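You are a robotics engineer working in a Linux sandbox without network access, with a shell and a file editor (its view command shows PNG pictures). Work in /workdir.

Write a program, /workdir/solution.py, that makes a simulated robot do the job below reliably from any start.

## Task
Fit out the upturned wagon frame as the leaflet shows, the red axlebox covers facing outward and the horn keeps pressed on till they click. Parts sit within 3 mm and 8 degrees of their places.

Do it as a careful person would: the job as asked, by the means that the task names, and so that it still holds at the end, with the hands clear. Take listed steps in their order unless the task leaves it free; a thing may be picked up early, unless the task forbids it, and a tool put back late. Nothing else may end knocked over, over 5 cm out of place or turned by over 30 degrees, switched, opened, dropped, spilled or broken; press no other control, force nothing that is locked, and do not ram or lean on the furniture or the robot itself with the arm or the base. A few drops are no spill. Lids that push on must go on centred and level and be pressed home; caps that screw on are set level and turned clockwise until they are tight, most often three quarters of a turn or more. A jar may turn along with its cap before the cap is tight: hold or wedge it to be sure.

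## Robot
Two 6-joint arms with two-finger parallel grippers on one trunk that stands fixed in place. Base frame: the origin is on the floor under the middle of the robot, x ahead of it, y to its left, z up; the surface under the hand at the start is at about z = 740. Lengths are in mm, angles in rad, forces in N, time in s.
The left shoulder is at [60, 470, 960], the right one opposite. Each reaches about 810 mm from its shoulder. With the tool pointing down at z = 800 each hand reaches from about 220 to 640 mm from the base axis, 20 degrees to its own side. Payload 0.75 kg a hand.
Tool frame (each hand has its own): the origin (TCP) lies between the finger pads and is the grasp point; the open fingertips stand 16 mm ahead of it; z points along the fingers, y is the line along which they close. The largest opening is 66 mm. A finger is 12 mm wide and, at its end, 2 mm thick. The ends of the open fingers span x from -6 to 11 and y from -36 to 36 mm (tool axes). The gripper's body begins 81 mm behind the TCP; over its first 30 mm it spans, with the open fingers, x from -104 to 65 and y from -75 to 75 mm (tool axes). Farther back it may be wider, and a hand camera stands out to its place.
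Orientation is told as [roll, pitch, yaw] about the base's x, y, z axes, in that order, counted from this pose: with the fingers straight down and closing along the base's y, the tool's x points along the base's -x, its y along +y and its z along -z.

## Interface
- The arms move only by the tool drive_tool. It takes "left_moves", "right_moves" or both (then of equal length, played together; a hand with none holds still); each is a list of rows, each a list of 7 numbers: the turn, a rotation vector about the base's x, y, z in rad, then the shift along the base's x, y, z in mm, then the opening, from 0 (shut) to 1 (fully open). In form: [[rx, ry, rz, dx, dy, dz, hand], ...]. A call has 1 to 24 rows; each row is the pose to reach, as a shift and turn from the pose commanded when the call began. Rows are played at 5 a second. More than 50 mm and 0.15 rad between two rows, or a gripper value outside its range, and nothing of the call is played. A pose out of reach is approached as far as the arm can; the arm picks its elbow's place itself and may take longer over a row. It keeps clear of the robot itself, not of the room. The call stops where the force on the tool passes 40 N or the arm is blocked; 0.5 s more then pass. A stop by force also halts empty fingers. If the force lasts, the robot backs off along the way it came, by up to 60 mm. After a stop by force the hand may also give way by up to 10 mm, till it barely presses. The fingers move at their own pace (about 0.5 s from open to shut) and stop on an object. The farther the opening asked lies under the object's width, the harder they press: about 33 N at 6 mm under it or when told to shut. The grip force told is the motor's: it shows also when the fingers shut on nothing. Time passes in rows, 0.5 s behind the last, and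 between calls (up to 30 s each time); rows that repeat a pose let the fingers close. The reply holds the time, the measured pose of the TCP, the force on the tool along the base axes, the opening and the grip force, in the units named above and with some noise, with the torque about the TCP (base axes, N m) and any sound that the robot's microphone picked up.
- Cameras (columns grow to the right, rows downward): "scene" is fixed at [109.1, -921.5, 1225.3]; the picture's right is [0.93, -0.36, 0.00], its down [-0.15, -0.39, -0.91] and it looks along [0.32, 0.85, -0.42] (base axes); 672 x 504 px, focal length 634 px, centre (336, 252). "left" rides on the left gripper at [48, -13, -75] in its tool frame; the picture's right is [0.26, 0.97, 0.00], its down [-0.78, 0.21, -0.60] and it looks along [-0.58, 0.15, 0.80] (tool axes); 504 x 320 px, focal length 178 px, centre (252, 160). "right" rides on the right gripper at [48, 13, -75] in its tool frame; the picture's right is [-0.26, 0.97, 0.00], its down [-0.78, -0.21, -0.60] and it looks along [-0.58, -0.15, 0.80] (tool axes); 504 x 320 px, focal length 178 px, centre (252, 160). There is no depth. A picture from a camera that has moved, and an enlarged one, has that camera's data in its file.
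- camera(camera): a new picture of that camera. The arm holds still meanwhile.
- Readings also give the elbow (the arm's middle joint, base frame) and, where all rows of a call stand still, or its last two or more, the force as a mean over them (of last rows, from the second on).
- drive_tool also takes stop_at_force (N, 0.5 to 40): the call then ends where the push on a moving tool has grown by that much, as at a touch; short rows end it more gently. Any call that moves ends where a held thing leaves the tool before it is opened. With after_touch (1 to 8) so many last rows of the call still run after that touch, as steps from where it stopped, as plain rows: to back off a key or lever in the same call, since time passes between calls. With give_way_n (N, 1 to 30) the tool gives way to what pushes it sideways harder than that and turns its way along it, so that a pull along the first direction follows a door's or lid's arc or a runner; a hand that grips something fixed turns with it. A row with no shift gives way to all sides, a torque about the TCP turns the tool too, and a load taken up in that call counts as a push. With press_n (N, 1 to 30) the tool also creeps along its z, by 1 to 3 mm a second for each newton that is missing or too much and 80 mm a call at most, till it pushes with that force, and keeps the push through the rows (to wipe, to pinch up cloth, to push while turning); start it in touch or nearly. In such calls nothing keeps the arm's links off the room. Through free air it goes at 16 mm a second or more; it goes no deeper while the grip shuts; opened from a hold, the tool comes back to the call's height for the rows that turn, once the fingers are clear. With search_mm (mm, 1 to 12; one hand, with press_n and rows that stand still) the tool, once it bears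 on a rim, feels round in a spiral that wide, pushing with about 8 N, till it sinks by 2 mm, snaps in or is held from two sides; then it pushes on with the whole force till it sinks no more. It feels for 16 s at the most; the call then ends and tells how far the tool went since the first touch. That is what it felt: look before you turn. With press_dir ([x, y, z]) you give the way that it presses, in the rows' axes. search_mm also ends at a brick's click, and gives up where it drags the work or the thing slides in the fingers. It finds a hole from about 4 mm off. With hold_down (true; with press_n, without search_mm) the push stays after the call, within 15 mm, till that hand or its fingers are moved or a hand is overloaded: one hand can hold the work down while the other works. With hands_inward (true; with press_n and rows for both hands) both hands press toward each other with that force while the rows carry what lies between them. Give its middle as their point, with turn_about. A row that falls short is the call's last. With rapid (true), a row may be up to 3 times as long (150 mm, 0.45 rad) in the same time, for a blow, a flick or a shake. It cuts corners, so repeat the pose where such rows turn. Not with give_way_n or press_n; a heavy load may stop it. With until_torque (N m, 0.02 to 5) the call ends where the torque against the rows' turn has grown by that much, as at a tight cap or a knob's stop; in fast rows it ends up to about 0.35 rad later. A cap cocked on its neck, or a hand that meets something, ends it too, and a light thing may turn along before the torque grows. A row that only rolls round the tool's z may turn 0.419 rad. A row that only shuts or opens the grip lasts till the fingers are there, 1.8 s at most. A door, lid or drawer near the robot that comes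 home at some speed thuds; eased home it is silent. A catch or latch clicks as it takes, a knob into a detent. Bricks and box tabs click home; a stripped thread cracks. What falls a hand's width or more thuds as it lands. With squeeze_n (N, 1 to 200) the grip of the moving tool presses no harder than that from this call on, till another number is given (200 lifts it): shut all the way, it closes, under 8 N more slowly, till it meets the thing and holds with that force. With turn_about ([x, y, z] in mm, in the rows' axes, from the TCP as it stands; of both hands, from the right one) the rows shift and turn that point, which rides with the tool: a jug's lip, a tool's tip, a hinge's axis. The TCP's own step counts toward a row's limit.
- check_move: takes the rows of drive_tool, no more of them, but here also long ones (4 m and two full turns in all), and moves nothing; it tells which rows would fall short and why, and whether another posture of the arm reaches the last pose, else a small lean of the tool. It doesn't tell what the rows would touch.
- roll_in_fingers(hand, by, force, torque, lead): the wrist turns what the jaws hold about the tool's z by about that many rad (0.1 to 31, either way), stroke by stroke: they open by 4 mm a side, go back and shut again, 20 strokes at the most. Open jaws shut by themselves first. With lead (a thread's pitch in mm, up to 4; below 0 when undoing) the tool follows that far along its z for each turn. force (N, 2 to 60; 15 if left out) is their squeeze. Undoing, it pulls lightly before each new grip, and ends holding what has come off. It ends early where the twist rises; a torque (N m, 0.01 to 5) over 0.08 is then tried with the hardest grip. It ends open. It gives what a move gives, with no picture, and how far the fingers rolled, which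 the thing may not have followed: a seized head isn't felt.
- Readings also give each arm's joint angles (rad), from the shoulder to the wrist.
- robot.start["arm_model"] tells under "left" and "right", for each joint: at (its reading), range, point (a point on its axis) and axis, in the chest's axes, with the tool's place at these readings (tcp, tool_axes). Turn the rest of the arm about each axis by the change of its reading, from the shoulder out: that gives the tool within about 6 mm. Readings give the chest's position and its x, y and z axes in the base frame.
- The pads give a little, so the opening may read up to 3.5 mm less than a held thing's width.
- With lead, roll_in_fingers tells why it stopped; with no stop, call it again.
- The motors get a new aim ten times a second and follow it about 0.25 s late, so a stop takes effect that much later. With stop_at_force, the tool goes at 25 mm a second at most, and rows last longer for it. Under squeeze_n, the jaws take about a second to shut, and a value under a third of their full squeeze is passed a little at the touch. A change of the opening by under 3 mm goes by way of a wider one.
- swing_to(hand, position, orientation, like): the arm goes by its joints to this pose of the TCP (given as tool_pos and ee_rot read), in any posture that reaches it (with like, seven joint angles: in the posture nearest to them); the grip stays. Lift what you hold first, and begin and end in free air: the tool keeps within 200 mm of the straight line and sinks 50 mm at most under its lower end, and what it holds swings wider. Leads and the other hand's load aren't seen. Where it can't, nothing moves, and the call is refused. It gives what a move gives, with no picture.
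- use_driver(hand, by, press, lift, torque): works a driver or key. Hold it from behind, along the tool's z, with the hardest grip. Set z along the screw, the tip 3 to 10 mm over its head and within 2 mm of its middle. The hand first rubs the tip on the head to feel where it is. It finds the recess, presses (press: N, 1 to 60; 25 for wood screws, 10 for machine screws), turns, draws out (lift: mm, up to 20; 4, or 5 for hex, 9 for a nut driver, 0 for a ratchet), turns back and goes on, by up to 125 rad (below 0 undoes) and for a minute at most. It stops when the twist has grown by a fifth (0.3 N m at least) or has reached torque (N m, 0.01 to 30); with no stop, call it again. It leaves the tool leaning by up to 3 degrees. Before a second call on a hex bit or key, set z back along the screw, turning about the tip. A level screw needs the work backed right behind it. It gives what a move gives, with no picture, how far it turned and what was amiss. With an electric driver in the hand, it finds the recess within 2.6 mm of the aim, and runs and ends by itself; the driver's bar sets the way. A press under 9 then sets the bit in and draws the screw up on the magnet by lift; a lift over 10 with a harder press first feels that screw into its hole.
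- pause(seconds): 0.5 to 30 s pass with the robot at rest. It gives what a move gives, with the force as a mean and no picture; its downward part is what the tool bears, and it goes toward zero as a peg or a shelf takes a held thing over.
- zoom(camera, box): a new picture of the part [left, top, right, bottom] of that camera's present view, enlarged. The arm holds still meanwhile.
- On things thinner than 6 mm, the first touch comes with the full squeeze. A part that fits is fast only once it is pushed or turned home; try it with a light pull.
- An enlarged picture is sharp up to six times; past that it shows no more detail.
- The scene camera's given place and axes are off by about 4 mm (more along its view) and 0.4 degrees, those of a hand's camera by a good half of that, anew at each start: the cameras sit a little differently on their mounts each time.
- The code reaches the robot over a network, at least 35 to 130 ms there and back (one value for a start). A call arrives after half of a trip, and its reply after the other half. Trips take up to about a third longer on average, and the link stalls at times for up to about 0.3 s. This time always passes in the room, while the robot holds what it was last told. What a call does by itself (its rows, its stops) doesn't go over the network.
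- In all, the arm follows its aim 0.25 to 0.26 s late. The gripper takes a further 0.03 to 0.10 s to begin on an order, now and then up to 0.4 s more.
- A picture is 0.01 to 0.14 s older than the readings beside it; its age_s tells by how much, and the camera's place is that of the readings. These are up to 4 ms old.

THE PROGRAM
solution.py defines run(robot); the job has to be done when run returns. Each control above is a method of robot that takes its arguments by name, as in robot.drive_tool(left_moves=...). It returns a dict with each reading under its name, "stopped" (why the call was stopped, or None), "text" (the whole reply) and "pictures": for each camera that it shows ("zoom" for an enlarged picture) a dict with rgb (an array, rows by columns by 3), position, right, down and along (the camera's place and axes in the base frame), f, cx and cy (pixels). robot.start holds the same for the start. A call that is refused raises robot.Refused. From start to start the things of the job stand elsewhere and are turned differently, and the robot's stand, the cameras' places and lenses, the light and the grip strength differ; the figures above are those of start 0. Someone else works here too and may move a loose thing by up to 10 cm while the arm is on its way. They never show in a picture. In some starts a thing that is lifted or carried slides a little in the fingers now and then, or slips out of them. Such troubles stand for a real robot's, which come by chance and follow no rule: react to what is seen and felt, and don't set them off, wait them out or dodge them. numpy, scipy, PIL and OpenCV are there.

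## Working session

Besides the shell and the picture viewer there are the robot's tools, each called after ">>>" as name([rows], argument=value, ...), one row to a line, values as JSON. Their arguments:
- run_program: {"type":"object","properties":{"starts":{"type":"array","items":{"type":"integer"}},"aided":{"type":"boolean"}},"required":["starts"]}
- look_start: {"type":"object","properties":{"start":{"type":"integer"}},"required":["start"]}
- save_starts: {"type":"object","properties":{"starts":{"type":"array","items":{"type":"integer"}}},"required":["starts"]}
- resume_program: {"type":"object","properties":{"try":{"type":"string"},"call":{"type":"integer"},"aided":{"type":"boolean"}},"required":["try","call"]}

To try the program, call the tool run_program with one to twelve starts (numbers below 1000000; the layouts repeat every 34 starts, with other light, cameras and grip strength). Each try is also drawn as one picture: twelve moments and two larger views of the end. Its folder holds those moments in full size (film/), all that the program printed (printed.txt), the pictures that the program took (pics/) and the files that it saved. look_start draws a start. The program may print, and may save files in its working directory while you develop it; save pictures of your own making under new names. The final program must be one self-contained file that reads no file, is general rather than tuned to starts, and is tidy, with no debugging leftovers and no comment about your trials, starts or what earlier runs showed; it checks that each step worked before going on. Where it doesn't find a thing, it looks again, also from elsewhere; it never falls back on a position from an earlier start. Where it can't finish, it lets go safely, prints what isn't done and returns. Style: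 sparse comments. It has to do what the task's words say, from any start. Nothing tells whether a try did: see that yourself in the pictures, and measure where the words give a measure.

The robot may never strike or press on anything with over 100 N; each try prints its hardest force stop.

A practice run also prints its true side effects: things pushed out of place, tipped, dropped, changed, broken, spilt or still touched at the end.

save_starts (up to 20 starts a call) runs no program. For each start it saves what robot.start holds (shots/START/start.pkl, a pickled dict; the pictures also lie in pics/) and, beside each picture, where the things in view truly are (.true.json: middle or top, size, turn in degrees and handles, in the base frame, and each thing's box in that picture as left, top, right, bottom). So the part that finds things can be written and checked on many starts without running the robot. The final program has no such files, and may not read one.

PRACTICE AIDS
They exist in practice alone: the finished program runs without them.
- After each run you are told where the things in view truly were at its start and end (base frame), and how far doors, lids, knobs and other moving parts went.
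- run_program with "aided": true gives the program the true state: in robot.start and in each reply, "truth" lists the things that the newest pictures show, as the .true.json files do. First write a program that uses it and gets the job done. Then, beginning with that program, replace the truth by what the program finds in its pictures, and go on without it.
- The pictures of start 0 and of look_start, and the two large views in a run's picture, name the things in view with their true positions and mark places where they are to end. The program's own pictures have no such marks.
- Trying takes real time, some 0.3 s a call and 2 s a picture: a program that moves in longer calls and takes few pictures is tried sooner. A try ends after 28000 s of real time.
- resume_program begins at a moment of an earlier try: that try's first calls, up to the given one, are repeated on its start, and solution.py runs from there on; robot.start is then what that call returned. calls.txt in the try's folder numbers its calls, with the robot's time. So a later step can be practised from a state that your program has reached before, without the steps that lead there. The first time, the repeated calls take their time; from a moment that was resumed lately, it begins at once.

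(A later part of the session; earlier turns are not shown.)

```bash
cd /workdir; cat src/a_geom.py src/b_parts.py
```

```text
import copy
import itertools
from collections import Counter
from contextlib import suppress
from functools import cache, cached_property

import cv2
import numpy as np
from scipy import ndimage
from scipy.optimize import least_squares, nnls
from scipy.spatial import ConvexHull
from scipy.spatial.transform import Rotation

# ---------------------------------------------------------------- poses

X, Y, Z = np.eye(3)
DEG = np.pi / 180
norm = np.linalg.norm
RANDOM = np.random.default_rng(0)


def unit(v):
    return v / np.maximum(norm(v, axis=-1, keepdims=True), 1e-12)


def rot(vector):
    return cv2.Rodrigues(np.asarray(vector, float))[0]


def rotvec(R):
    return Rotation.from_matrix(R).as_rotvec()


def pose(p=(0, 0, 0), R=np.eye(3)):
    T = np.eye(4)
    T[:3, :3], T[:3, 3] = R, p
    return T


def inv(T):
    return pose(-T[:3, :3].T @ T[:3, 3], T[:3, :3].T)


def at(T, points):
    return np.asarray(points, float) @ T[:3, :3].T + T[:3, 3]


def shifted(T, by):
    return pose(T[:3, 3] + by, T[:3, :3])


def moved(T, step):
    """T shifted by step[:3] and turned about its own origin by step[3:]."""
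    return pose(T[:3, 3] + step[:3], rot(step[3:]) @ T[:3, :3])


def step_to(A, B):
    return np.r_[B[:3, 3] - A[:3, 3], rotvec(B[:3, :3] @ A[:3, :3].T)]


def wrap(a):
    return (a + np.pi) % (2 * np.pi) - np.pi


def heading(v):
    return np.arctan2(v[1], v[0])


def angle(a, b):
    return np.arccos(np.clip(unit(a) @ unit(b), -1, 1))


# ---------------------------------------------------------------- shapes

def box(x, y, z):
    return np.array(list(itertools.product(x, y, z)), float)


def circle(r, z, n=32):
    a = np.arange(n) * 2 * np.pi / n
    return np.c_[r * np.cos(a), r * np.sin(a), np.full(n, z)]


def lathe(*profile, n=32):
    return np.vstack([circle(r, z, n) for r, z in profile])


def crossing(low, high, eye, rays):
    """The indices of the rays that pass through a box."""
    rays = np.where(np.abs(rays) < 1e-9, 1e-9, rays)
    a, b = (low - eye) / rays, (high - eye) / rays
    return np.flatnonzero(np.minimum(a, b).max(1) <= np.maximum(a, b).min(1))


class Solid:
    """The convex hull of some points."""

    def __init__(self, points, paint):
        hull = ConvexHull(points)
        self.paint = paint
        self.corners = points[hull.vertices]
        self.low, self.high = points.min(0), points.max(0)
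        self.planes = hull.equations[np.unique(np.round(hull.equations, 4) + 0.0, axis=0, return_index=True)[1]]
        self.faces = points[hull.simplices]
        self.edges = []
        for i, (corners, neighbours) in enumerate(zip(hull.simplices, hull.neighbors)):
            for k, j in enumerate(neighbours):
                n1, n2 = hull.equations[[i, j], :3]
                if i < j and n1 @ n2 < 0.99999:
                    self.edges.append((*points[np.delete(corners, k)], n1, n2))

    def distance(self, points):
        return (points @ self.planes[:, :3].T + self.planes[:, 3]).max(1)

    def entry(self, eye, rays, grow=0.0):
        """Where along each ray the solid begins, in ray lengths; inf for a miss."""
        out = np.full(len(rays), np.inf)
        near = crossing(self.low - grow, self.high + grow, eye, rays)
        if len(near):
            speed = rays[near] @ self.planes[:, :3].T
            speed[np.abs(speed) < 1e-9] = 1e-9
            t = (grow - self.planes[:, 3] - self.planes[:, :3] @ eye) / speed
            first = np.where(speed < 0, t, -np.inf).max(1)
            last = np.where(speed > 0, t, np.inf).min(1)
            out[near] = np.where((first < last) & (last > 0), first, np.inf)
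        return out


class Shape:
    """Convex solids, with points along all edges that a camera may see."""

    def __init__(self, solids, loops=(), spacing=0.5):
        self.solids = [Solid(np.asarray(points, float), paint) for points, paint in solids]
        self.corners = np.vstack([s.corners for s in self.solids])
        self.hull = self.corners[ConvexHull(self.corners).vertices]
        self.low, self.high = self.hull.min(0), self.hull.max(0)
        self.bounds = box(*zip(self.low, self.high))
        edges = [(*e, k) for k, s in enumerate(self.solids) for e in s.edges]
        edges += [(a, b, n, n, -1) for loop, n in loops for a, b in zip(loop, np.roll(loop, 1, 0))]
        a, b, n1, n2, owner = (np.array(column) for column in zip(*edges))
        count = np.ceil(norm(b - a, axis=1) / spacing).astype(int)
        e = np.repeat(np.arange(len(a)), count)
        part = np.concatenate([(np.arange(n) + 0.5) / n for n in count])
        P, along = a[e] + (b - a)[e] * part[:, None], unit(b - a)[e]
        keep = (owner[e] < 0) | ~self._seams(P, along, n1[e], n2[e], owner[e])
        e = e[keep]
        self.P, self.along, self.n1, self.n2, self.owner = P[keep], along[keep], n1[e], n2[e], owner[e]
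        self.length = (norm(b - a, axis=1) / count)[e]
        self.round = ((self.n1 * self.n2).sum(1) > 0.94) & (self.owner >= 0)
        self.rank = np.arange(len(e)) * 0.618034 % 1

    def _seams(self, P, along, n1, n2, owner):
        """Edge points that are buried, or where a face runs on flush in the same paint."""
        seam = np.zeros(len(P), bool)
        paints = np.array([s.paint for s in self.solids])[owner]
        for k, solid in enumerate(self.solids):
            near = np.flatnonzero((owner != k) & ((P > solid.low - 0.1) & (P < solid.high + 0.1)).all(1))
            seam[near] |= solid.distance(P[near] + 0.02 * unit(n1[near] + n2[near])) < 0
            for n, other in ((n1[near], n2[near]), (n2[near], n1[near])):
                on = np.cross(n, along[near])
                beyond = P[near] + 0.05 * on * np.sign((on * other).sum(1))[:, None]
                flush = (solid.distance(beyond - 0.01 * n) < 0) & (solid.distance(beyond + 0.01 * n) > 0)
                seam[near] |= flush & (paints[near] == solid.paint)
        return seam

    def subset(self, which):
        """Some of the solids, as an obstacle."""
        other = copy.copy(self)
        other.solids = self.solids[which]
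        return other

    def outline(self, eye):
        """Edge points turned toward the eye: indices and places."""
        to_eye = eye - self.P
        f1, f2 = (to_eye * self.n1).sum(1) > 0, (to_eye * self.n2).sum(1) > 0
        i = np.flatnonzero(np.where(self.round, f1 != f2, f1 | f2))
        return i, self.P[i]

    def hides(self, eye, points, grow=-0.03):
        hidden = np.zeros(len(points), bool)
        near = crossing(self.low - grow, self.high + grow, eye, points - eye)
        if len(near):
            rays = points[near] - eye
            first = np.min([solid.entry(eye, rays, grow) for solid in self.solids], 0)
            hidden[near] = first < 1 - 0.1 / norm(rays, axis=1)
        return hidden

    def skin(self, spacing):
        """Points all over the surface."""
        points = [self.corners]
        for a, b, c in np.vstack([solid.faces for solid in self.solids]):
            n = int(1.5 * max(norm(b - a), norm(c - a), norm(c - b)) / spacing) + 1
            i, j = np.triu_indices(n + 1)
            points.append(a + np.outer(i / n, b - a) + np.outer((j - i) / n, c - a))
        points = np.vstack(points)
        return points[np.unique(np.round(points / spacing), axis=0, return_index=True)[1]]

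    def distance(self, points, reach=30.0):
        out = np.full(len(points), float(reach))
        for solid in self.solids:
            gap = norm(np.maximum(0, np.maximum(solid.low - points, points - solid.high)), axis=1)
            near = np.flatnonzero(gap < np.maximum(out, 1e-6))
            if len(near):
                d = solid.distance(points[near])
                out[near] = np.minimum(out[near], np.where(gap[near] > 0, np.maximum(d, gap[near]), d))
        return out
# ---------------------------------------------------------------- the kit and the gripper, in mm

SIGNS = list(itertools.product((1, -1), repeat=2))
ORDER = ("buffer", "cylinder", "spring", "axlebox", "wheelset", "keep")
AXLE, SIDE, END = 65.0, 66.0, 125.0


def frame_shape():
    solids = [(box((-END, END), (-78, 78), (0, 6)), "wood"), (lathe((20.4, 6), (20.4, 15)), "grey")]
    loops = [(circle(16.4, 15.01), Z)]
    for s in (1, -1):
        solids += [(box((s * 113, s * END), (-78, 78), (6, 34)), "red"),
                   (box((-113, 113), (s * 59, s * 73), (6, 22)), "grey"),
                   (box((s * 24, s * 30), (-59, 59), (6, 15)), "grey"),
                   (box((s * END, s * 142), (-2, 2), (8, 22)), "black")]
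    for s, t in SIGNS:
        seat = np.array([s * AXLE, t * SIDE, 0])
        solids.append((lathe((3.7, 22), (3.7, 28.8), (2.5, 30), n=20) + seat, "steel"))
        loops += [(circle(r, 0)[:, [2, 0, 1]] + [s * (END + 0.05), t * 44, 20], s * X) for r in (5.7, 9.2)]
        for k in (1, -1):
            horn = [box((k * 10.4, k * 18), (-2, 2), (22, 65.5)), box((k * 11.6, k * 16.8), (-0.8, 0.8), (68,))]
            stay = [box((k * 18, k * 36.1), (-1.55, 1.55), (22,)), box((k * 18,), (-1.55, 1.55), (52,))]
            solids += [(np.vstack(horn) + seat, "grey"), (np.vstack(stay) + seat, "grey")]
    return Shape(solids, loops, spacing=1.0)


def axlebox_shape():
    solids = [(box((-3.35, 3.35), (-8, 8), (-10, -1.2)), "bronze"),
              (box((-5.55, 5.55), (6.2, 8), (-1.2, 10)), "bronze"),
              (lathe((6.4, 8), (6.4, 9.6), (5.7, 10.6))[:, [0, 2, 1]] + Z, "red")]
    for s in (1, -1):
        cheek = [box((s * 3.35, s * 10), (-8, 8), (-10, 6.4)), box((s * 5.55, s * 10), (-8, 8), (10,))]
        solids.append((np.vstack(cheek), "bronze"))
    for s, t in SIGNS:
        lip = [box((s * 10, s * 13.5), (t * 2.45, t * 8), (-7.5, 10)), box((s * 10, s * 13.5), (t * 3.9, t * 8), (-10,))]
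        solids.append((np.vstack(lip), "bronze"))
    return Shape(solids)


def wheelset_shape():
    solids, loops = [(lathe((6, -41.7), (6, 41.7)), "steel")], []
    for s in (1, -1):
        solids += [(lathe((31.3, s * 41.7), (31.3, s * 43.2), n=64), "steel"),
                   (lathe((29.2, s * 43.2), (28.4, s * 50.4), n=64), "wheel"),
                   (lathe((6, s * 50.4), (6, s * 56.4)), "steel"),
                   (lathe((2.9, s * 56.4), (2.9, s * 70.8), n=20), "steel")]
        loops += [(circle(24.8, s * 41.69, 64), -s * Z), (circle(24.8, s * 50.41, 64), s * Z)]
    return Shape(solids, loops, spacing=1.0)


def finger_shape(side):
    def section(x, y, z):
        return box(x, np.array(y) * side, (z,))

    tip, neck = section((-1.6, 8.46), (0, 1.46), 16), section((-21.25, 18.82), (5.5, 26.1), -38)
    bulge = [section((-24, 27), (6, 28), -43), section((-29, 30), (7, 29), -52), section((-25, 25), (8, 29), -63)]
    return Shape([(np.vstack([tip, neck]), "black"), (np.vstack([neck, *bulge]), "black"),
                  (box((-22, 22), (8 * side, 29 * side), (-80, -63)), "black")], spacing=0.7)


FRAME = frame_shape()
FLOOR, IRONWORK = FRAME.subset(slice(1)), FRAME.subset(slice(1, None))
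SHAPES = {
    "buffer": Shape([(lathe((2.7, -27.5), (4, -26.2), (4, -12)), "steel"), (lathe((12, -12), (12, -10)), "black"),
                     (lathe((8.25, -10), (7.6, 10)), "black"), (lathe((5, 10), (5, 17.4)), "steel"),
                     (lathe((12, 17.4), (12, 19.5)), "steel")]),
    "cylinder": Shape([(lathe((14.5, -16), (16, -14.5), (16, 9), n=48), "black"),
                       (lathe((17.4, 9), (17.4, 11), n=48), "black"),
                       (lathe((15, 11), (15, 15), (2.5, 18)), "black"), (lathe((2.5, 18), (2.5, 26), n=20), "steel")]),
    "spring": Shape([(lathe((5.2, -8.8), (5.7, -8), (5.7, 8), (5.2, 8.8), n=24), "blue")]),
    "axlebox": axlebox_shape(),
    "wheelset": wheelset_shape(),
    "keep": Shape([(box((-22, 22), (-6, 6), (-6, 6)), "black")]
                  + [(lathe((3.1, 6), (3.1, 7.2), (2.4, 8.1), n=6) + s * 14.4 * X, "steel") for s in (1, -1)]),
}
BOARD = Shape([(box((-150, 150), (-110, 110), (0, 10)), "wood")], spacing=2.0)
BOARD_TOP = Shape([(box((-148.5, 148.5), (-108.5, 108.5), (9.9, 10)), "wood")], spacing=20.0)
PEGS = Shape([(lathe((4.5, 10), (4.5, 18), n=8) + [x, 74.5, 0], "wood") for x in (55, -3.5, -62, -120.5)], spacing=4.0)
LEAFLET = Shape([(np.vstack([box((0, 230), (-212, 212), (0,)), box((147,), (-212, 212), (267,))]), "white")], spacing=20.0)
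FINGERS = {side: finger_shape(side) for side in (1, -1)}
PALM = Shape([(box((-33, 33), (-76, 76), (-110, -79)), "black"), (box((-40, 26), (-28, 28), (-215, -110)), "black"),
              (box((33, 66), (-27, 27), (-98, -72)), "black"), (box((-114, -40), (-23, 23), (-150, -100)), "black")],
             spacing=4.0)


def places(kind):
    """Where the parts of a kind end, in the frame's axes."""
    if kind == "buffer":
        return [pose((s * (END + 12), t * 44, 20), rot(s * 90 * DEG * Y)) for s, t in SIGNS]
    if kind == "cylinder":
        return [pose((0, 0, 22))]
    if kind == "wheelset":
        return [pose((s * AXLE, 0, 51.7), rot(90 * DEG * X)) for s in (1, -1)]
    height = {"spring": 31, "axlebox": 50, "keep": 67}[kind]
    return [pose((s * AXLE, t * SIDE, height), rot((t < 0) * np.pi * Z)) for s, t in SIGNS]


def way_in(kind, place):
    return -place[:3, 2] if kind == "buffer" else -Z


PLACES = {kind: places(kind) for kind in SHAPES}
ENTRY = {"spring": 9, "cylinder": 9, "axlebox": 28, "wheelset": 19, "keep": 7, "buffer": 15.5}
HOVER = {"spring": 64, "cylinder": 25, "axlebox": 44, "wheelset": 36, "keep": 23, "buffer": 33}
PUSH = {"spring": 8, "cylinder": 10, "axlebox": 11, "wheelset": 10, "keep": 18, "buffer": 8}  # N


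def fingers_at(T, width):
    return [(shape, T @ pose(side * width / 2 * Y)) for side, shape in FINGERS.items()]


FINGER_SKINS = {side: np.vstack([fine[fine[:, 2] > -12], coarse[coarse[:, 2] <= -12]])
                for side, shape in FINGERS.items() for fine, coarse in [(shape.skin(2.5), shape.skin(5))]}
PALM_SKIN = PALM.skin(12)
SKINS = {kind: shape.skin(5) for kind, shape in SHAPES.items()}


def finger_skin(width):
    return np.vstack([skin + side * width / 2 * Y for side, skin in FINGER_SKINS.items()])
```

```bash
cd /workdir; cat src/d_arm.py src/e_calibration.py
```

```text
# ---------------------------------------------------------------- arms

DOWN = np.diag([-1.0, 1.0, -1.0])
OPEN = 66.0
TRUNK = 215.0


class Trouble(Exception):
    """A step did not work out; the scene has to be looked at anew."""


def about_z(a):
    c, s = np.cos(a), np.sin(a)
    return np.array([[c, -s, 0], [s, c, 0], [0, 0, 1]])


def about_y(a):
    c, s = np.cos(a), np.sin(a)
    return np.array([[c, 0, s], [0, 1, 0], [-s, 0, c]])


def trunk_room(poses):
    """How far the hand stays from the robot's body in each pose."""
    corners = PALM.hull @ poses[:, :3, :3].transpose(0, 2, 1) + poses[:, None, :3, 3]
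    return np.maximum(corners[..., 0] - 172, corners[..., 2] - 915).min(1)


class Arm:
    """One arm. Poses are true ones: the readings corrected by the joints' offsets."""

    LOW = np.array([-2.9, -1.7, 0.0, -2.9, 0.3, -2.9])
    HIGH = np.array([2.9, 1.17, 3.0, 2.9, 2.1, 2.9])

    def __init__(self, robot, name):
        self.robot, self.name = robot, name
        self.side = 1 if name == "left" else -1
        model = robot.start["arm_model"][name]
        joints = np.array([model["point"][i] for i in (1, 3, 5)] + [model["tcp"]])
        self.shoulder = joints[0] + np.round(robot.start["chest position"])
        self.upper, self.fore, self.hand = norm(np.diff(joints, axis=0), axis=1)
        self.crank = model["at"][3] - angle(joints[1] - joints[0], joints[2] - joints[1])
        self.offsets = np.zeros(6)
        self.opening = OPEN
        self.gains = np.ones(3)
        self.load = None
        self.note(robot.start)
        self.aim = self.q.copy()
        self.synced = False
        self.lens = robot.start["pictures"][name]
        self.mount = self.told_mount = inv(self.T) @ camera_pose(self.lens)
        self.told_shift = np.zeros(3)

    def forward(self, q):
        R = about_z(q[0])
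        p = self.shoulder + R @ about_y(q[1] + self.crank)[:, 2] * self.upper
        R = R @ about_y(q[1] + q[2])
        p = p + R[:, 2] * self.fore
        R = R @ about_z(q[3]) @ about_y(q[4]) @ about_z(q[5])
        return pose(p + R[:, 2] * self.hand, R)

    def wrist(self, T):
        return T[:3, 3] - T[:3, 2] * self.hand - self.shoulder

    def joints(self, T):
        w = self.wrist(T)
        bend = np.arccos(np.clip((w @ w - self.upper ** 2 - self.fore ** 2) / (2 * self.upper * self.fore), -1, 1))
        lift = (np.arctan2(norm(w[:2]), w[2])
                - np.arctan2(self.fore * np.sin(bend), self.upper + self.fore * np.cos(bend)))
        M = (about_z(heading(w)) @ about_y(lift + bend)).T @ T[:3, :3]
        return np.array([heading(w), lift - self.crank, bend + self.crank,
                         heading(M[:, 2]), np.arccos(np.clip(M[2, 2], -1, 1)), np.arctan2(M[2, 1], -M[2, 0])])

    def reaches(self, T, spare=0.0):
        wrist = self.wrist(T)
        if norm(wrist) > self.upper + self.fore - 10 - spare:
            return False
        if wrist[0] + self.shoulder[0] < TRUNK or trunk_room(T[None])[0] < 10:
            return False
        q = self.joints(T) - self.offsets
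        margin = spare * np.array([0, 0.003, 0, 0.01, 0.005, 0.01])
        return bool(((q > self.LOW + margin) & (q < self.HIGH - margin)).all())

    def strain(self, poses):
        """How awkward each of many poses is."""
        wrists = poses[:, :3, 3] - poses[:, :3, 2] * self.hand - self.shoulder
        stretch, tilt = norm(wrists, axis=1), np.arccos(np.clip(-poses[:, 2, 2], -1, 1))
        spare, slope = self.upper + self.fore - 10 - stretch, np.arccos(wrists[:, 2] / stretch)
        upper, fore = (np.arccos(np.clip((stretch ** 2 + a ** 2 - b ** 2) / (2 * a * stretch), -1, 1))
                       for a, b in ((self.upper, self.fore), (self.fore, self.upper)))
        forearms = unit(wrists * [1, 1, 0]) * np.sin(slope + fore)[:, None] + np.outer(np.cos(slope + fore), Z)
        bent = np.arccos(np.clip((forearms * poses[:, :3, 2]).sum(1), -1, 1)) - self.offsets[4]
        cost = (np.maximum(80 - spare, 0) / 40) ** 2 + (np.maximum(300 - stretch, 0) / 80) ** 2 + (tilt / (40 * DEG)) ** 2
        room = np.minimum(trunk_room(poses) - 10, wrists[:, 0] + self.shoulder[0] - TRUNK)
        cost += (np.maximum(25 - room, 0) / 20) ** 2
        within = (slope - upper - self.crank - self.offsets[1] < self.HIGH[1] - 0.01) & (bent > self.LOW[4] + 0.02)
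        return np.where(within & (spare > 2) & (room > 0) & (tilt < 62 * DEG), cost, np.inf)

    def drawn_in(self, T):
        """The pose, shifted toward the shoulder if it lies too far out."""
        w = self.wrist(T)
        limit = np.sqrt(max((self.upper + self.fore - 20) ** 2 - w[2] ** 2, 1))
        return shifted(T, -unit(w * [1, 1, 0]) * max(norm(w[:2]) - limit, 0))

    @property
    def T(self):
        return self.forward(self.q + self.offsets)

    def note(self, reply):
        R = Rotation.from_euler("xyz", reply[self.name + "_ee_rot"]).as_matrix() @ DOWN
        self.q = self.joints(pose(reply[self.name + "_tool_pos"], R))
        self.width = reply[self.name + "_gripper_width"]
        self.force = np.array(reply[self.name + "_ft_force"])
        self.reply = reply

    def lead(self, q, way):
        """What to add to the joints' aims for the arm's weight and for friction along the way they turn."""
        elbow = self.upper * np.sin(q[1] + self.crank)
        wrist = self.fore * np.sin(q[1] + q[2])
        tool = self.hand * (about_y(q[1] + q[2]) @ about_z(q[3]) @ about_y(q[4]))[0, 2]
        sag = 1e-5 * np.array([0, 4.3 * elbow + 3.9 * wrist + 1.3 * tool, 2.6 * wrist + tool, 0, 0, 0])
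        friction = 0.53 * np.abs(sag) + [0.002, 0.005, 0.005, 0.003, 0.003, 0.002]
        return way * friction - sag

    def play(self, aims, **options):
        """Sends the joints through these aims."""
        if not self.synced:
            self.sync()
        queue = []
        for p, q in zip([self.aim] + aims, aims):
            step = step_to(self.forward(p), self.forward(q))
            queue += list(np.linspace(p, q, 2 + int(max(norm(step[:3]) / 42, norm(step[3:]) / 0.13)))[1:])
        while queue:
            batch, queue = queue[:24], queue[24:]
            steps = [step_to(self.forward(self.aim), self.forward(q)) for q in batch]
            rows = [[*s[3:].tolist(), *s[:3].tolist(), float(self.opening / OPEN)] for s in steps]
            self.note(self.robot.drive_tool(**{self.name + "_moves": rows}, **options))
            self.aim = batch[-1]
            if self.reply["stopped"] or any("out of reach" in key for key in self.reply):
                self.synced = False
                raise Trouble(f"{self.name} arm: {self.reply['stopped'] or 'out of reach'}")

    def sync(self):
        """Makes the commanded pose a known one, as it is not after a stop."""
        self.aim = self.q + self.lead(self.q, 0)
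        T = self.forward(self.aim)
        turn = Rotation.from_matrix(T[:3, :3] @ DOWN).as_euler("xyz")
        try:
            self.note(self.robot.swing_to(hand=self.name, position=T[:3, 3].tolist(), orientation=turn.tolist()))
            self.synced = True
        except self.robot.Refused:
            self.aim = self.q.copy()

    def path(self, start, goal, mm=20.0, degrees=5.0):
        """Joint angles along a straight line; the last joint turns the way its limits allow."""
        first, last = self.joints(start)[5], self.joints(goal)[5]
        a, b = start[:3, 2], goal[:3, 2]
        step = np.r_[goal[:3, 3] - start[:3, 3], unit(np.cross(a, b)) * angle(a, b)]
        roll = last - first - wrap(heading(self.wrist(goal)) - heading(self.wrist(start)))
        n = int(max(norm(step[:3]) / mm, np.hypot(angle(a, b), roll) / (degrees * DEG))) + 1
        return [np.r_[self.joints(moved(start, step * t))[:5], first + (last - first) * t] - self.offsets
                for t in np.arange(1, n + 1) / n]

    def follow(self, path, **options):
        self.play([q + self.lead(q, np.clip((q - p) / 0.001, -1, 1)) for p, q in zip([self.q] + path, path)], **options)

    def line(self, goal, mm=20.0, degrees=5.0, **options):
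        self.follow(self.path(self.T, goal, mm, degrees), **options)

    def nudge(self, shift, mm=4.0):
        """Shifts the commanded pose. Any turn of it would scatter the tool by a millimetre."""
        start, n = self.forward(self.aim), int(norm(shift) / mm) + 1
        self.play([self.joints(shifted(start, shift * (i + 1) / n)) for i in range(n)])

    def softness(self, way):
        """How far the waist (rad) and the tool (mm) give way to a newton."""
        lever = np.cross(self.T[:3, 3] - self.shoulder, way)[2]
        return lever / 9e4, 0.6 + lever ** 2 / 9e4

    def shove(self, way, newtons):
        """Pushes harder on what holds the tool back, without pushing sideways."""
        aim = self.joints(shifted(self.forward(self.aim), 0.6 * newtons * way))
        aim[0] += newtons * self.softness(way)[0]
        self.play([(self.aim + aim) / 2, aim])

    def rock(self):
        """Sways shoulder and elbow through their friction, so that a load that has caught can find its way."""
        middle = self.lead(self.q, 0)
        sway = 2 * (middle - self.lead(self.q, np.sign(self.aim - self.q - middle)))
        aim = self.aim
        for corner in ((1, 0), (1, 1), (0, 1), (0, 0)):
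            before = self.T
            self.play([aim + sway * [0, *corner, 0, 0, 0]] * 2)
            trace("rock", corner, (self.T - before)[:3, 3] @ about_z(heading(self.wrist(before))), sway[1:3] * 1000)

    def course(self, goal, way):
        """The directions in which the three big joints carry the tool as it goes this way, and the slant
        that keeps all three of them turning."""
        q = self.joints(goal)
        levers = unit(np.array([self.wrist(self.forward(q + 1e-4 * e)) - self.wrist(goal) for e in np.eye(6)[:3]])).T
        shares = np.linalg.solve(levers, way)
        levers *= np.where(shares > [0.02, -0.1, -0.1], 1, -1)
        slanted = levers @ np.maximum(abs(shares), (0.16, 0.45, 0.45))
        return levers, slanted / (slanted @ way) - way

    def creep(self, goal, way, gain=0.7, most=15.0):
        """A step toward the goal in which no joint turns back against its friction. Gives its length along the way."""
        levers, miss = self.course(goal, way)[0], (goal - self.T)[:3, 3]
        wanted = way * np.clip(miss @ way, 0, most) + np.clip(gain * (miss - way * (miss @ way)), -3.5, 3.5)
        step = levers @ nnls(levers, wanted)[0]
        self.nudge(step)
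        return step @ way

    def glide(self, goal, way, length=14.0):
        """Comes in on the goal with the play of all joints taken up. Tells how far beside it the tool ends."""
        def station(left):
            return shifted(goal, -way * left - slant * min(0.85 * left, 4.5 + 0.7 * max(left + 14 - length, 0)))

        slant, start, path = self.course(goal, way)[1], self.T, []
        gate = self.joints(station(length))
        turning = np.clip((self.joints(shifted(station(length), way + slant)) - gate) / 0.0002, -1, 1)
        run_up = gate - turning * [0.006, 0.014, 0.022, 0.004, 0.02, 0]
        if (goal - start)[:3, 3] @ way < length - 22:
            start = shifted(goal, (10 - length) * way)
            path = self.path(self.T, start, 8)
        self.follow(path + self.path(start, self.forward(run_up)) + list(np.linspace(run_up, gate, 5)[1:] - self.offsets))
        for left in (46, 39, 30, 21, 14, 9, 5, 2, 0):
            if left < length - 2:
                before = self.T
                if self.creep(station(left), way, 0.75) - (self.T - before)[:3, 3] @ way > 7:
                    raise Trouble(f"something holds the {self.name} hand back")
        miss = (self.T - goal)[:3, 3]
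        trace("glided", miss @ about_z(heading(self.wrist(goal))), norm(self.wrist(goal)))
        return norm(np.cross(miss, way))

    def jaws(self, opening, rows=2, **options):
        self.opening = min(opening, OPEN)
        if not self.synced:
            self.sync()
        self.play([self.aim] * rows, **options)

    def rest(self, seconds=0.5):
        self.note(self.robot.pause(seconds=seconds))
        return self.forward(self.q)

    def camera(self, T=None):
        """The hand camera's geometry with the tool at T."""
        return View(self.lens, (self.T if T is None else T) @ self.mount)

    def look(self, pixel=None, zoom=1.0):
        """A picture, enlarged about the pixel if one is given."""
        if pixel is None:
            picture = self.robot.camera(camera=self.name)["pictures"][self.name]
        else:
            size = np.array(self.lens["rgb"].shape[1::-1])
            half = size / zoom / 2
            middle = np.clip(pixel, half, size - half)
            corners = np.round(np.r_[middle - half, middle + half]).astype(int)
            picture = self.robot.zoom(camera=self.name, box=corners.tolist())["pictures"]["zoom"]
        view = self.view(picture)
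        self.q = view.q
        return view

    def view(self, picture):
        q = self.joints(shifted(camera_pose(picture), -self.told_shift) @ inv(self.told_mount))
        T = self.forward(q + self.offsets)
        view = View(picture, T @ self.mount, fingers_at(T, self.width), self.gains)
        view.source, view.q = picture, q
        return view

    def look_at(self, point, span):
        """A picture that shows about span mm around the point."""
        camera = self.camera()
        depth = (point - camera.eye) @ camera.T[:3, 2]
        zoom = camera.size[1] / camera.f * depth ** 2 / norm(point - camera.eye) / span
        return self.look(camera.project(point), np.clip(zoom, 1, 6))
# ---------------------------------------------------------------- calibration

TABLE = 740.0


def on_table(x, y, yaw):
    return pose((x, y, TABLE), about_z(yaw))


def fit_told(arm, readings, views):
    """The told places of the camera and of the tool differ by one shift in the room and one on the hand."""
    rows = np.vstack([np.c_[np.eye(3), T[:3, :3]] for T in readings] + [0.15 * np.eye(3, 6)])
    gaps = np.ravel([view.source["position"] - T[:3, 3] for T, view in zip(readings, views)] + [0 * Z])
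    both = np.linalg.lstsq(rows, gaps, rcond=None)[0]
    arm.told_shift, arm.told_mount = both[:3], pose(both[3:], arm.told_mount[:3, :3])


def fit_mount(arm, views):
    """Finds where the camera sits on the hand from the outline of the open fingers."""
    tips = Shape([(at(T, shape.solids[0].corners), "black") for shape, T in fingers_at(np.eye(4), OPEN)])
    tips.round[:] = True
    tips.rank[tips.P[:, 2] < -24] = np.inf
    views = [view.seen_from(arm.told_mount) for view in views]
    prior, home = belief(3, 0.1), np.eye(4)
    best = Fit(home)
    for shift in sorted(itertools.product((-4, 0, 4), repeat=3), key=norm):
        found = fit(tips, pose(shift), views, prior=prior, reaches=(14, 9, 5, 3, 2), anchor=home, gap=5)
        best = max(best, found, key=lambda f: f.score)
        if best.score > 0.94:
            break
    arm.mount = arm.finger_mount = inv(best.T) @ arm.told_mount
    return best


def fit_offsets(sightings, targets):
    """Sets the joints' offsets so that the sightings (arm, view, target's name, fit) agree on things flat on the table.
    Corrects the targets' poses too, and tells how far off each sighting remains."""
    arms, names = list(dict.fromkeys(s[0] for s in sightings)), list(dict.fromkeys(s[2] for s in sightings))
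    floor = np.diag(np.r_[[0.2] * 3, [0.07 * DEG] * 3] ** 2)
    scales = [np.linalg.inv(np.linalg.cholesky(np.linalg.inv(s[3].info + belief(50, 50)) + floor)) for s in sightings]

    def unpack(x):
        for arm, own in zip(arms, x[:8 * len(arms)].reshape(-1, 8)):
            arm.offsets = own[:6].copy()
            arm.mount = pose(12 * Z, rot([*own[6:], 0])) @ pose(-12 * Z) @ arm.finger_mount
        targets.update({name: on_table(*place) for name, place in zip(names, x[8 * len(arms):].reshape(-1, 3))})

    def misses(x):
        unpack(x)
        out = [scale @ step_to(found.T, view.T @ inv(arm.forward(view.q + arm.offsets) @ arm.mount) @ targets[name])
               for (arm, view, name, found), scale in zip(sightings, scales)]
        return np.r_[np.ravel(out), x[:8 * len(arms)] / np.tile([1, 1, 1, 3, 3, 3, 0.2, 0.2], len(arms)) / DEG]

    start = np.r_[np.ravel([[*arm.offsets, 0, 0] for arm in arms]),
                  np.ravel([[*targets[name][:2, 3], heading(targets[name][:, 0])] for name in names])]
    result = least_squares(misses, start, x_scale="jac", loss="soft_l1", f_scale=2, ftol=1e-4)
    return norm(misses(result.x)[:6 * len(sightings)].reshape(-1, 6), axis=1)
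```

```bash
cd /workdir; cat src/c_vision.py src/g_bench.py
```

```text
# ---------------------------------------------------------------- fitting shapes to pictures

def chroma(rgb):
    c = np.log(rgb + 4)
    return c[..., 0] - c[..., 1], c[..., 2] - c[..., 1]


def white_balance(rgb):
    """Gains that give the bench and the boards their usual hues."""
    rgb = cv2.GaussianBlur(np.asarray(rgb, np.float32), (0, 0), 1.0)
    a, b = chroma(rgb)
    bench = (a < 0) & (b < -0.07) & (rgb[..., 1] > 50)
    if bench.sum() < 2000:
        return np.ones(3)
    return np.exp([-0.19 - np.median(a[bench]), 0, -0.19 - np.median(b[bench])])


PAINTS = {
    "green": lambda a, b, v: (a < -0.07) & (b < -0.08) & (b > 1.4 * a - 0.15) & (v > 32),
    "wood": lambda a, b, v: (a > 0.07) & (b < -0.08) & (a - b < 0.7) & (abs(b + 1.15 * a) < 0.13) & (v > 45),
    "red": lambda a, b, v: (a > 0.42) & (a + 1.15 * b > 0.3),
    "bronze": lambda a, b, v: (a > 0) & (b < 0.1 * a - 0.42) & (a + 1.15 * b < 0.3) & (v > 14),
    "blue": lambda a, b, v: (b > 0.12) & (b - a > 0.3 + 4 / (v + 4)),
    "grey": lambda a, b, v: (abs(a) < 0.13) & (b > -0.06) & (b < 0.27) & (v > 35),
    "white": lambda a, b, v: (abs(a) < 0.12) & (abs(b) < 0.1) & (v > 140),
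    "black": lambda a, b, v: (abs(a) < 0.2) & (b > -0.09) & (b - a < 0.3) & (v < 115) | (v < 30) & (abs(b - a) < 0.4),
}


class View:
    def __init__(self, picture, T=None, fingers=(), gains=1.0):
        self.rgb = np.asarray(picture["rgb"] * gains, np.float32)
        self.f = picture["f"]
        self.centre = np.array([picture["cx"], picture["cy"]]) - 0.5
        self.size = np.array(self.rgb.shape[1::-1])
        self.T = camera_pose(picture) if T is None else T
        self.fingers = fingers
        self.masks, self.gaps = {}, {}

    def seen_from(self, T):
        other = copy.copy(self)
        other.T, other.fingers = T, ()
        return other

    @cached_property
    def smooth(self):
        return cv2.GaussianBlur(self.rgb, (0, 0), 0.7)

    @cached_property
    def hues(self):
        rgb = cv2.GaussianBlur(self.rgb, (0, 0), 1.0)
        return *chroma(rgb), rgb[..., 1]

    @cached_property
    def free(self):
        return ~self.covered(self.fingers, 1.5)

    def covered(self, things, grow=0.0, before=2000.0, step=4):
        """The pixels behind which these things lie, up to some distance."""
        pixels = np.stack(np.meshgrid(*(np.arange(step / 2, n + step / 2, step) for n in self.size)), -1)
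        far = self.eye + before * unit(self.rays(pixels.reshape(-1, 2)))
        mask = np.zeros(len(far), bool)
        for shape, T in things:
            mask |= shape.hides(at(inv(T), self.eye), at(inv(T), far), grow)
        return np.kron(mask.reshape(pixels.shape[:2]), np.ones((step, step), bool))[:self.size[1], :self.size[0]]

    def mask(self, paints):
        if paints not in self.masks:
            self.masks[paints] = np.any([PAINTS[paint](*self.hues) for paint in paints.split()], 0) & self.free
        return self.masks[paints]

    def gap(self, paints):
        """Each pixel's distance from these paints."""
        if paints not in self.gaps:
            self.gaps[paints] = cv2.distanceTransform(np.uint8(~self.mask(paints)), cv2.DIST_L2, 3)
        return self.gaps[paints]

    @property
    def eye(self):
        return self.T[:3, 3]

    def project(self, points):
        c = (points - self.eye) @ self.T[:3, :3]
        return self.centre + self.f * c[..., :2] / np.maximum(c[..., 2:], 1e-3)

    def rays(self, pixels):
        xy = (np.asarray(pixels, float) - self.centre) / self.f
        return xy @ self.T[:3, :2].T + self.T[:3, 2]

    def on_level(self, pixels, z):
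        rays = self.rays(pixels)
        return self.eye + rays * ((z - self.eye[2]) / np.minimum(rays[..., 2:], -1e-3))

    def shows(self, pixels, margin=0):
        return ((pixels >= margin) & (pixels <= self.size - 1 - margin)).all(-1)

    def sees(self, pixels):
        x, y = np.moveaxis(np.clip(pixels + 0.5, 0, self.size - 1).astype(int), -1, 0)
        return self.shows(pixels) & self.free[y, x]


def camera_pose(picture):
    u, _, vt = np.linalg.svd(np.array([picture[k] for k in ("right", "down", "along")]).T)
    return pose(picture["position"], u @ vt)


def sample(image, pixels):
    pixels = np.asarray(pixels, np.float32)
    return cv2.remap(image, pixels[..., 0], pixels[..., 1], cv2.INTER_LINEAR, borderMode=cv2.BORDER_REPLICATE)


def visible_edges(shape, T, view, blockers=(), gap=3.0):
    """Edge points (in the shape's axes) that the view shows, and their normals in the picture."""
    eye = at(inv(T), view.eye)
    i, P = shape.outline(eye)
    u = view.project(at(T, P))
    run = view.project(at(T, P + shape.along[i] * shape.length[i, None])) - u
    keep = np.flatnonzero(view.shows(u, 3) & (shape.rank[i] * gap < norm(run, axis=1)))
    for other, place, grow in [(*finger, 0.8) for finger in view.fingers] + list(blockers):
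        back = inv(place)
        keep = keep[~other.hides(at(back, view.eye), at(back @ T, P[keep]), grow)]
    keep = keep[~shape.hides(eye, P[keep])]
    return P[keep], unit(run[keep]) @ [[0, 1], [-1, 0]]


def find_edges(view, u, normal, reach):
    """The strongest steps of colour across each point: offsets in pixels and weights."""
    s = np.arange(-np.ceil(reach) - 2, np.ceil(reach) + 2.1, 0.5 if reach < 6 else 1.0)
    line = u[:, None] + normal[:, None] * s[:, None]
    side = (normal @ [[0, 1], [-1, 0]])[:, None] * 1.3
    profile = (sample(view.smooth, line - side) + sample(view.smooth, line) + sample(view.smooth, line + side)) / 3
    ds = s[1] - s[0]
    g = norm(profile[:, 2:] - profile[:, :-2], axis=2) / (2 * ds)
    a, b, c = g[:, :-2], g[:, 1:-1], g[:, 2:]
    offset = s[2:-2] + ds * np.clip((a - c) / np.minimum(2 * (a - 2 * b + c), -1e-6), -0.5, 0.5)
    level = 2.0 + 0.04 * profile[:, 2:-2].mean(2)
    weight = np.where((b > a) & (b >= c), b ** 2 / (b ** 2 + (2 * level) ** 2) * (b > 0.6 * level), 0)
    best = np.argsort(-weight, axis=1)[:, :4]
    return np.take_along_axis(offset, best, 1), np.take_along_axis(weight, best, 1)


def belief(mm, degrees, axes=np.eye(3)):
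    """Information matrix of a pose that is known this well along the given axes."""
    A = np.kron(np.eye(2), axes)
    return A @ np.diag(np.r_[np.ones(3) * mm, np.ones(3) * degrees * DEG] ** -2.0) @ A.T


class Fit:
    def __init__(self, T, score=0.0, count=0, info=np.zeros((6, 6))):
        self.T, self.score, self.count, self.info = T, score, count, info


def slopes(view, points, normal):
    """How many pixels the points go along the normals for a millimetre along each axis."""
    c = (points - view.eye) @ view.T[:3, :3]
    depth = -(normal * c[..., :2]).sum(-1, keepdims=True) / c[..., 2:]
    return np.concatenate([normal + 0 * depth, depth], -1) * (view.f / c[..., 2:]) @ view.T[:3, :3].T


def fit(shape, T, views, blockers=(), prior=belief(30, 20), reaches=(8, 4, 2), anchor=None, gap=3.0, slack=0.001):
    """Moves the shape till its edges lie on those of the pictures. The score is the share that does.
    Each picture may be shifted by about slack degrees."""
    anchor = T if anchor is None else anchor
    shifts = np.zeros((len(views), 2))
    stiffness = np.repeat([(slack * DEG * view.f) ** -2 for view in views], 2)
    for reach in reaches:
        found = []
        for k, view in enumerate(views):
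            P, normal = visible_edges(shape, T, view, blockers, gap)
            if len(P) > 3:
                u = view.project(at(T, P)) + shifts[k]
                found.append((k, P, normal, u, *find_edges(view, u, normal, reach)))
        if not found:
            return Fit(T)
        for sigma in np.geomspace(0.6 * reach, max(0.25 * reach, 0.6), 5):
            info, matched = np.diag(np.r_[np.zeros(6), stiffness]), []
            pull = np.r_[prior @ step_to(T, anchor), -stiffness * shifts.ravel()]
            for k, P, normal, u, offset, weight in found:
                W = at(T, P)
                miss = offset - ((views[k].project(W) + shifts[k] - u) * normal).sum(1)[:, None]
                w = weight * np.exp(-0.5 * (miss / sigma) ** 2)
                matched.append((np.minimum(3 * weight, 1) * np.exp(-0.5 * miss ** 2)).max(1))
                w /= w.sum(1, keepdims=True) + 0.15
                d = slopes(views[k], W, normal)
                J = np.c_[d, np.cross(W - T[:3, 3], d), np.kron(np.eye(len(views))[k], normal)]
                info += J.T * w.sum(1) @ J / (2 * sigma) ** 2
                pull += J.T @ (w * miss).sum(1) / (2 * sigma) ** 2
            step = np.linalg.solve(info + np.pad(prior, (0, shifts.size)), pull)
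            T, shifts = moved(T, step[:6]), shifts + step[6:].reshape(-1, 2)
    matched = np.concatenate(matched)
    return Fit(T, matched.mean(), len(matched), info[:6, :6])


AROUND = circle(1, 0, 32)[:, :2]


def extent(view, mask, hidden=None):
    """How far the mask reaches in each direction, and where that is its true end."""
    y, x = np.nonzero(mask)
    if len(x) < 30:
        return np.zeros(len(AROUND)), np.zeros(len(AROUND))
    reach = np.c_[x, y] @ AROUND.T
    shown = np.pad((view.free if hidden is None else ~hidden)[1:-1, 1:-1], 1)
    shown = cv2.erode(np.uint8(shown), np.ones((7, 7)))
    last = reach.argmax(0)
    return reach.max(0) + 0.3, np.float64(shown[y[last], x[last]])


def fit_outline(shape, poses, views, extents, prior, rounds=8):
    """Fits many poses at once to the extents of the shape's masks. Gives them and their mean misses in mm."""
    anchors, poses = poses, poses.copy()
    for scale in np.geomspace(5, 0.3, rounds):
        info = np.tile(prior, (len(poses), 1, 1))
        back = Rotation.from_matrix(anchors[:, :3, :3] @ poses[:, :3, :3].transpose(0, 2, 1)).as_rotvec()
        pull = np.c_[(anchors - poses)[:, :3, 3], back] @ prior
        arms = shape.hull @ poses[:, :3, :3].transpose(0, 2, 1)
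        cost, count = 3.0, 1.0
        for view, (reach, valid) in zip(views, extents):
            reached = view.project(arms + poses[:, None, :3, 3]) @ AROUND.T
            arm = np.take_along_axis(arms, reached.argmax(1)[..., None], 1)
            d = slopes(view, arm + poses[:, None, :3, 3], AROUND)
            miss = (reach - reached.max(1)) / norm(d, axis=2)
            J = np.concatenate([unit(d), np.cross(arm, unit(d))], 2)
            weighted = J.transpose(0, 2, 1) * (valid / (scale ** 2 + miss ** 2))[:, None]
            info, pull = info + weighted @ J, pull + (weighted @ miss[..., None])[..., 0]
            cost, count = cost + np.minimum(abs(miss), 3) @ valid, count + valid.sum()
        step = np.linalg.solve(info, pull[..., None])[..., 0]
        poses[:, :3, :3] = turns(step[:, 3:])[:, :3, :3] @ poses[:, :3, :3]
        poses[:, :3, 3] += step[:, :3]
    return poses, cost / count


def turns(vectors):
    """Poses for many rotation vectors at once."""
    poses = np.tile(np.eye(4), (len(vectors), 1, 1))
    poses[:, :3, :3] = Rotation.from_rotvec(vectors).as_matrix()
    return poses


def scatter(poses, mm, degrees):
    out = turns(RANDOM.normal(size=(len(poses), 3)) * degrees * DEG) @ poses
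    out[:, :3, 3] = poses[:, :3, 3] + RANDOM.normal(size=(len(poses), 3)) * mm
    return out


def strewn(count, middle, extent, yaws=(-np.pi, np.pi)):
    poses = turns(RANDOM.uniform(*yaws, (count, 1)) * Z)
    poses[:, :3, 3] = middle + RANDOM.uniform(-1, 1, (count, 3)) * extent
    return poses


def search(cost, poses, mm, degrees, rounds=12, size=400):
    """Breeds the poses of least cost. Gives the best one and its cost."""
    for k in range(rounds):
        best = poses[np.argsort(cost(poses))[:max(size // (5 + 4 * k), 4)]]
        shrink = 0.78 ** k * RANDOM.uniform(0.3, 1.3, (size, 1))
        poses = np.concatenate([best, scatter(best[np.arange(size) % len(best)], shrink * mm, shrink * degrees)])
    costs = cost(poses)
    return poses[costs.argmin()], costs.min()


def paint_cost(views, marks, mm):
    """How far, on average and as a share of mm, points that should show certain paints are from them."""
    def cost(poses):
        total = np.zeros(len(poses))
        for paints, points in marks.items():
            W = np.einsum("hij,nj->hni", poses[:, :3, :3], points) + poses[:, None, :3, 3]
            miss, seen = np.full(W.shape[:2], 0.004), np.full(W.shape[:2], 0.01)
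            for view in views:
                u = view.project(W)
                shown = view.sees(u)
                gap = sample(view.gap(paints), u) * ((W - view.eye) @ view.T[:3, 2]) / view.f
                miss += shown * np.sqrt(np.clip(gap / mm, 0, 1))
                seen += shown
            total += (miss / seen).mean(1) / len(marks)
        return total
    return cost
# ---------------------------------------------------------------- what is known of the bench

class Part:
    def __init__(self, kind, T):
        self.kind, self.T, self.shape = kind, T, SHAPES[kind]
        self.bias = 0.0  # how much higher than it stands the nearest arm sees it

    @property
    def middle(self):
        return self.T[:3, 3]


class Bench:
    def __init__(self):
        self.frame = self.leaflet = self.outline = None
        self.boards = {}
        self.parts = []
        self.fitted = set()
        self.hints = []  # kinds and last poses of parts that have to be looked at again

    def wagon(self, frame=None):
        frame = self.frame if frame is None else frame
        if frame is None:
            return []
        return [(FRAME, frame)] + [(SHAPES[kind], frame @ PLACES[kind][i]) for kind, i in self.fitted]

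    def wooden(self):
        return [(BOARD, T) for T in self.boards.values()] + [(FLOOR, self.frame)]

    def known(self):
        """All that is no ground for a part to lie on."""
        return [(IRONWORK, self.frame), *self.wagon()[1:], *self.loose(), (LEAFLET, self.leaflet)]

    def fixtures(self):
        pegs = [(PEGS, self.boards["right"])] if "right" in self.boards else []
        return [(BOARD, T) for T in self.boards.values()] + pegs + ([] if self.leaflet is None else [(LEAFLET, self.leaflet)])

    def loose(self, without=None):
        return [(part.shape, part.T) for part in self.parts if part is not without]

    def things(self, without=None):
        return self.wagon() + self.fixtures() + self.loose(without)

    def off_boards(self, points):
        """The distance from the nearest board, below 0 on one."""
        gaps = [(abs(at(inv(T), points)[..., :2]) - BOARD.high[:2]).max(-1) for T in self.boards.values()]
        return np.min(gaps + [np.full(points.shape[:-1], 500.0)], 0)

    def height(self, points):
        return TABLE + np.where(self.off_boards(points) < 0, BOARD.high[2], 6.0 * self.on_frame(points))

    def on_frame(self, points):
        return (abs(at(inv(self.frame), points)[..., :2]) < (END, 78)).all(-1)

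    def inside(self, points):
        """The distance from the table's edge."""
        return -(points[..., :2] @ self.outline[:, :2].T + self.outline[:, 2]).max(-1)

    def add(self, kind, T):
        part = Part(kind, T)
        points = at(T, SKINS[kind])
        ground = np.where(self.off_boards(points) < -1.5, self.height(points), TABLE)
        gap = (points[:, 2] - ground).min()
        if abs(gap) < 4.5:
            part.T, part.bias = shifted(T, -gap * Z), gap
        self.parts.append(part)
        return part

    def missing(self, kind):
        known = [k for k, _ in self.fitted] + [part.kind for part in self.parts]
        return len(PLACES[kind]) - known.count(kind)


def clearance(points, things, reach=20.0):
    least = reach
    low, high = points.min(0) - reach, points.max(0) + reach
    for shape, T in things:
        corners = at(T, shape.bounds)
        first, last = corners.min(0), corners.max(0)
        if (first < high).all() and (last > low).all():
            near = points[((points > first - reach) & (points < last + reach)).all(1)]
            if len(near):
                least = min(least, shape.distance(at(inv(T), near), max(least, 0.1)).min())
    return least


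def gap(points, things, reach=20.0):
    """The clearance from things and from the table."""
    return min(clearance(points, things, reach), points[:, 2].min() - TABLE)
```

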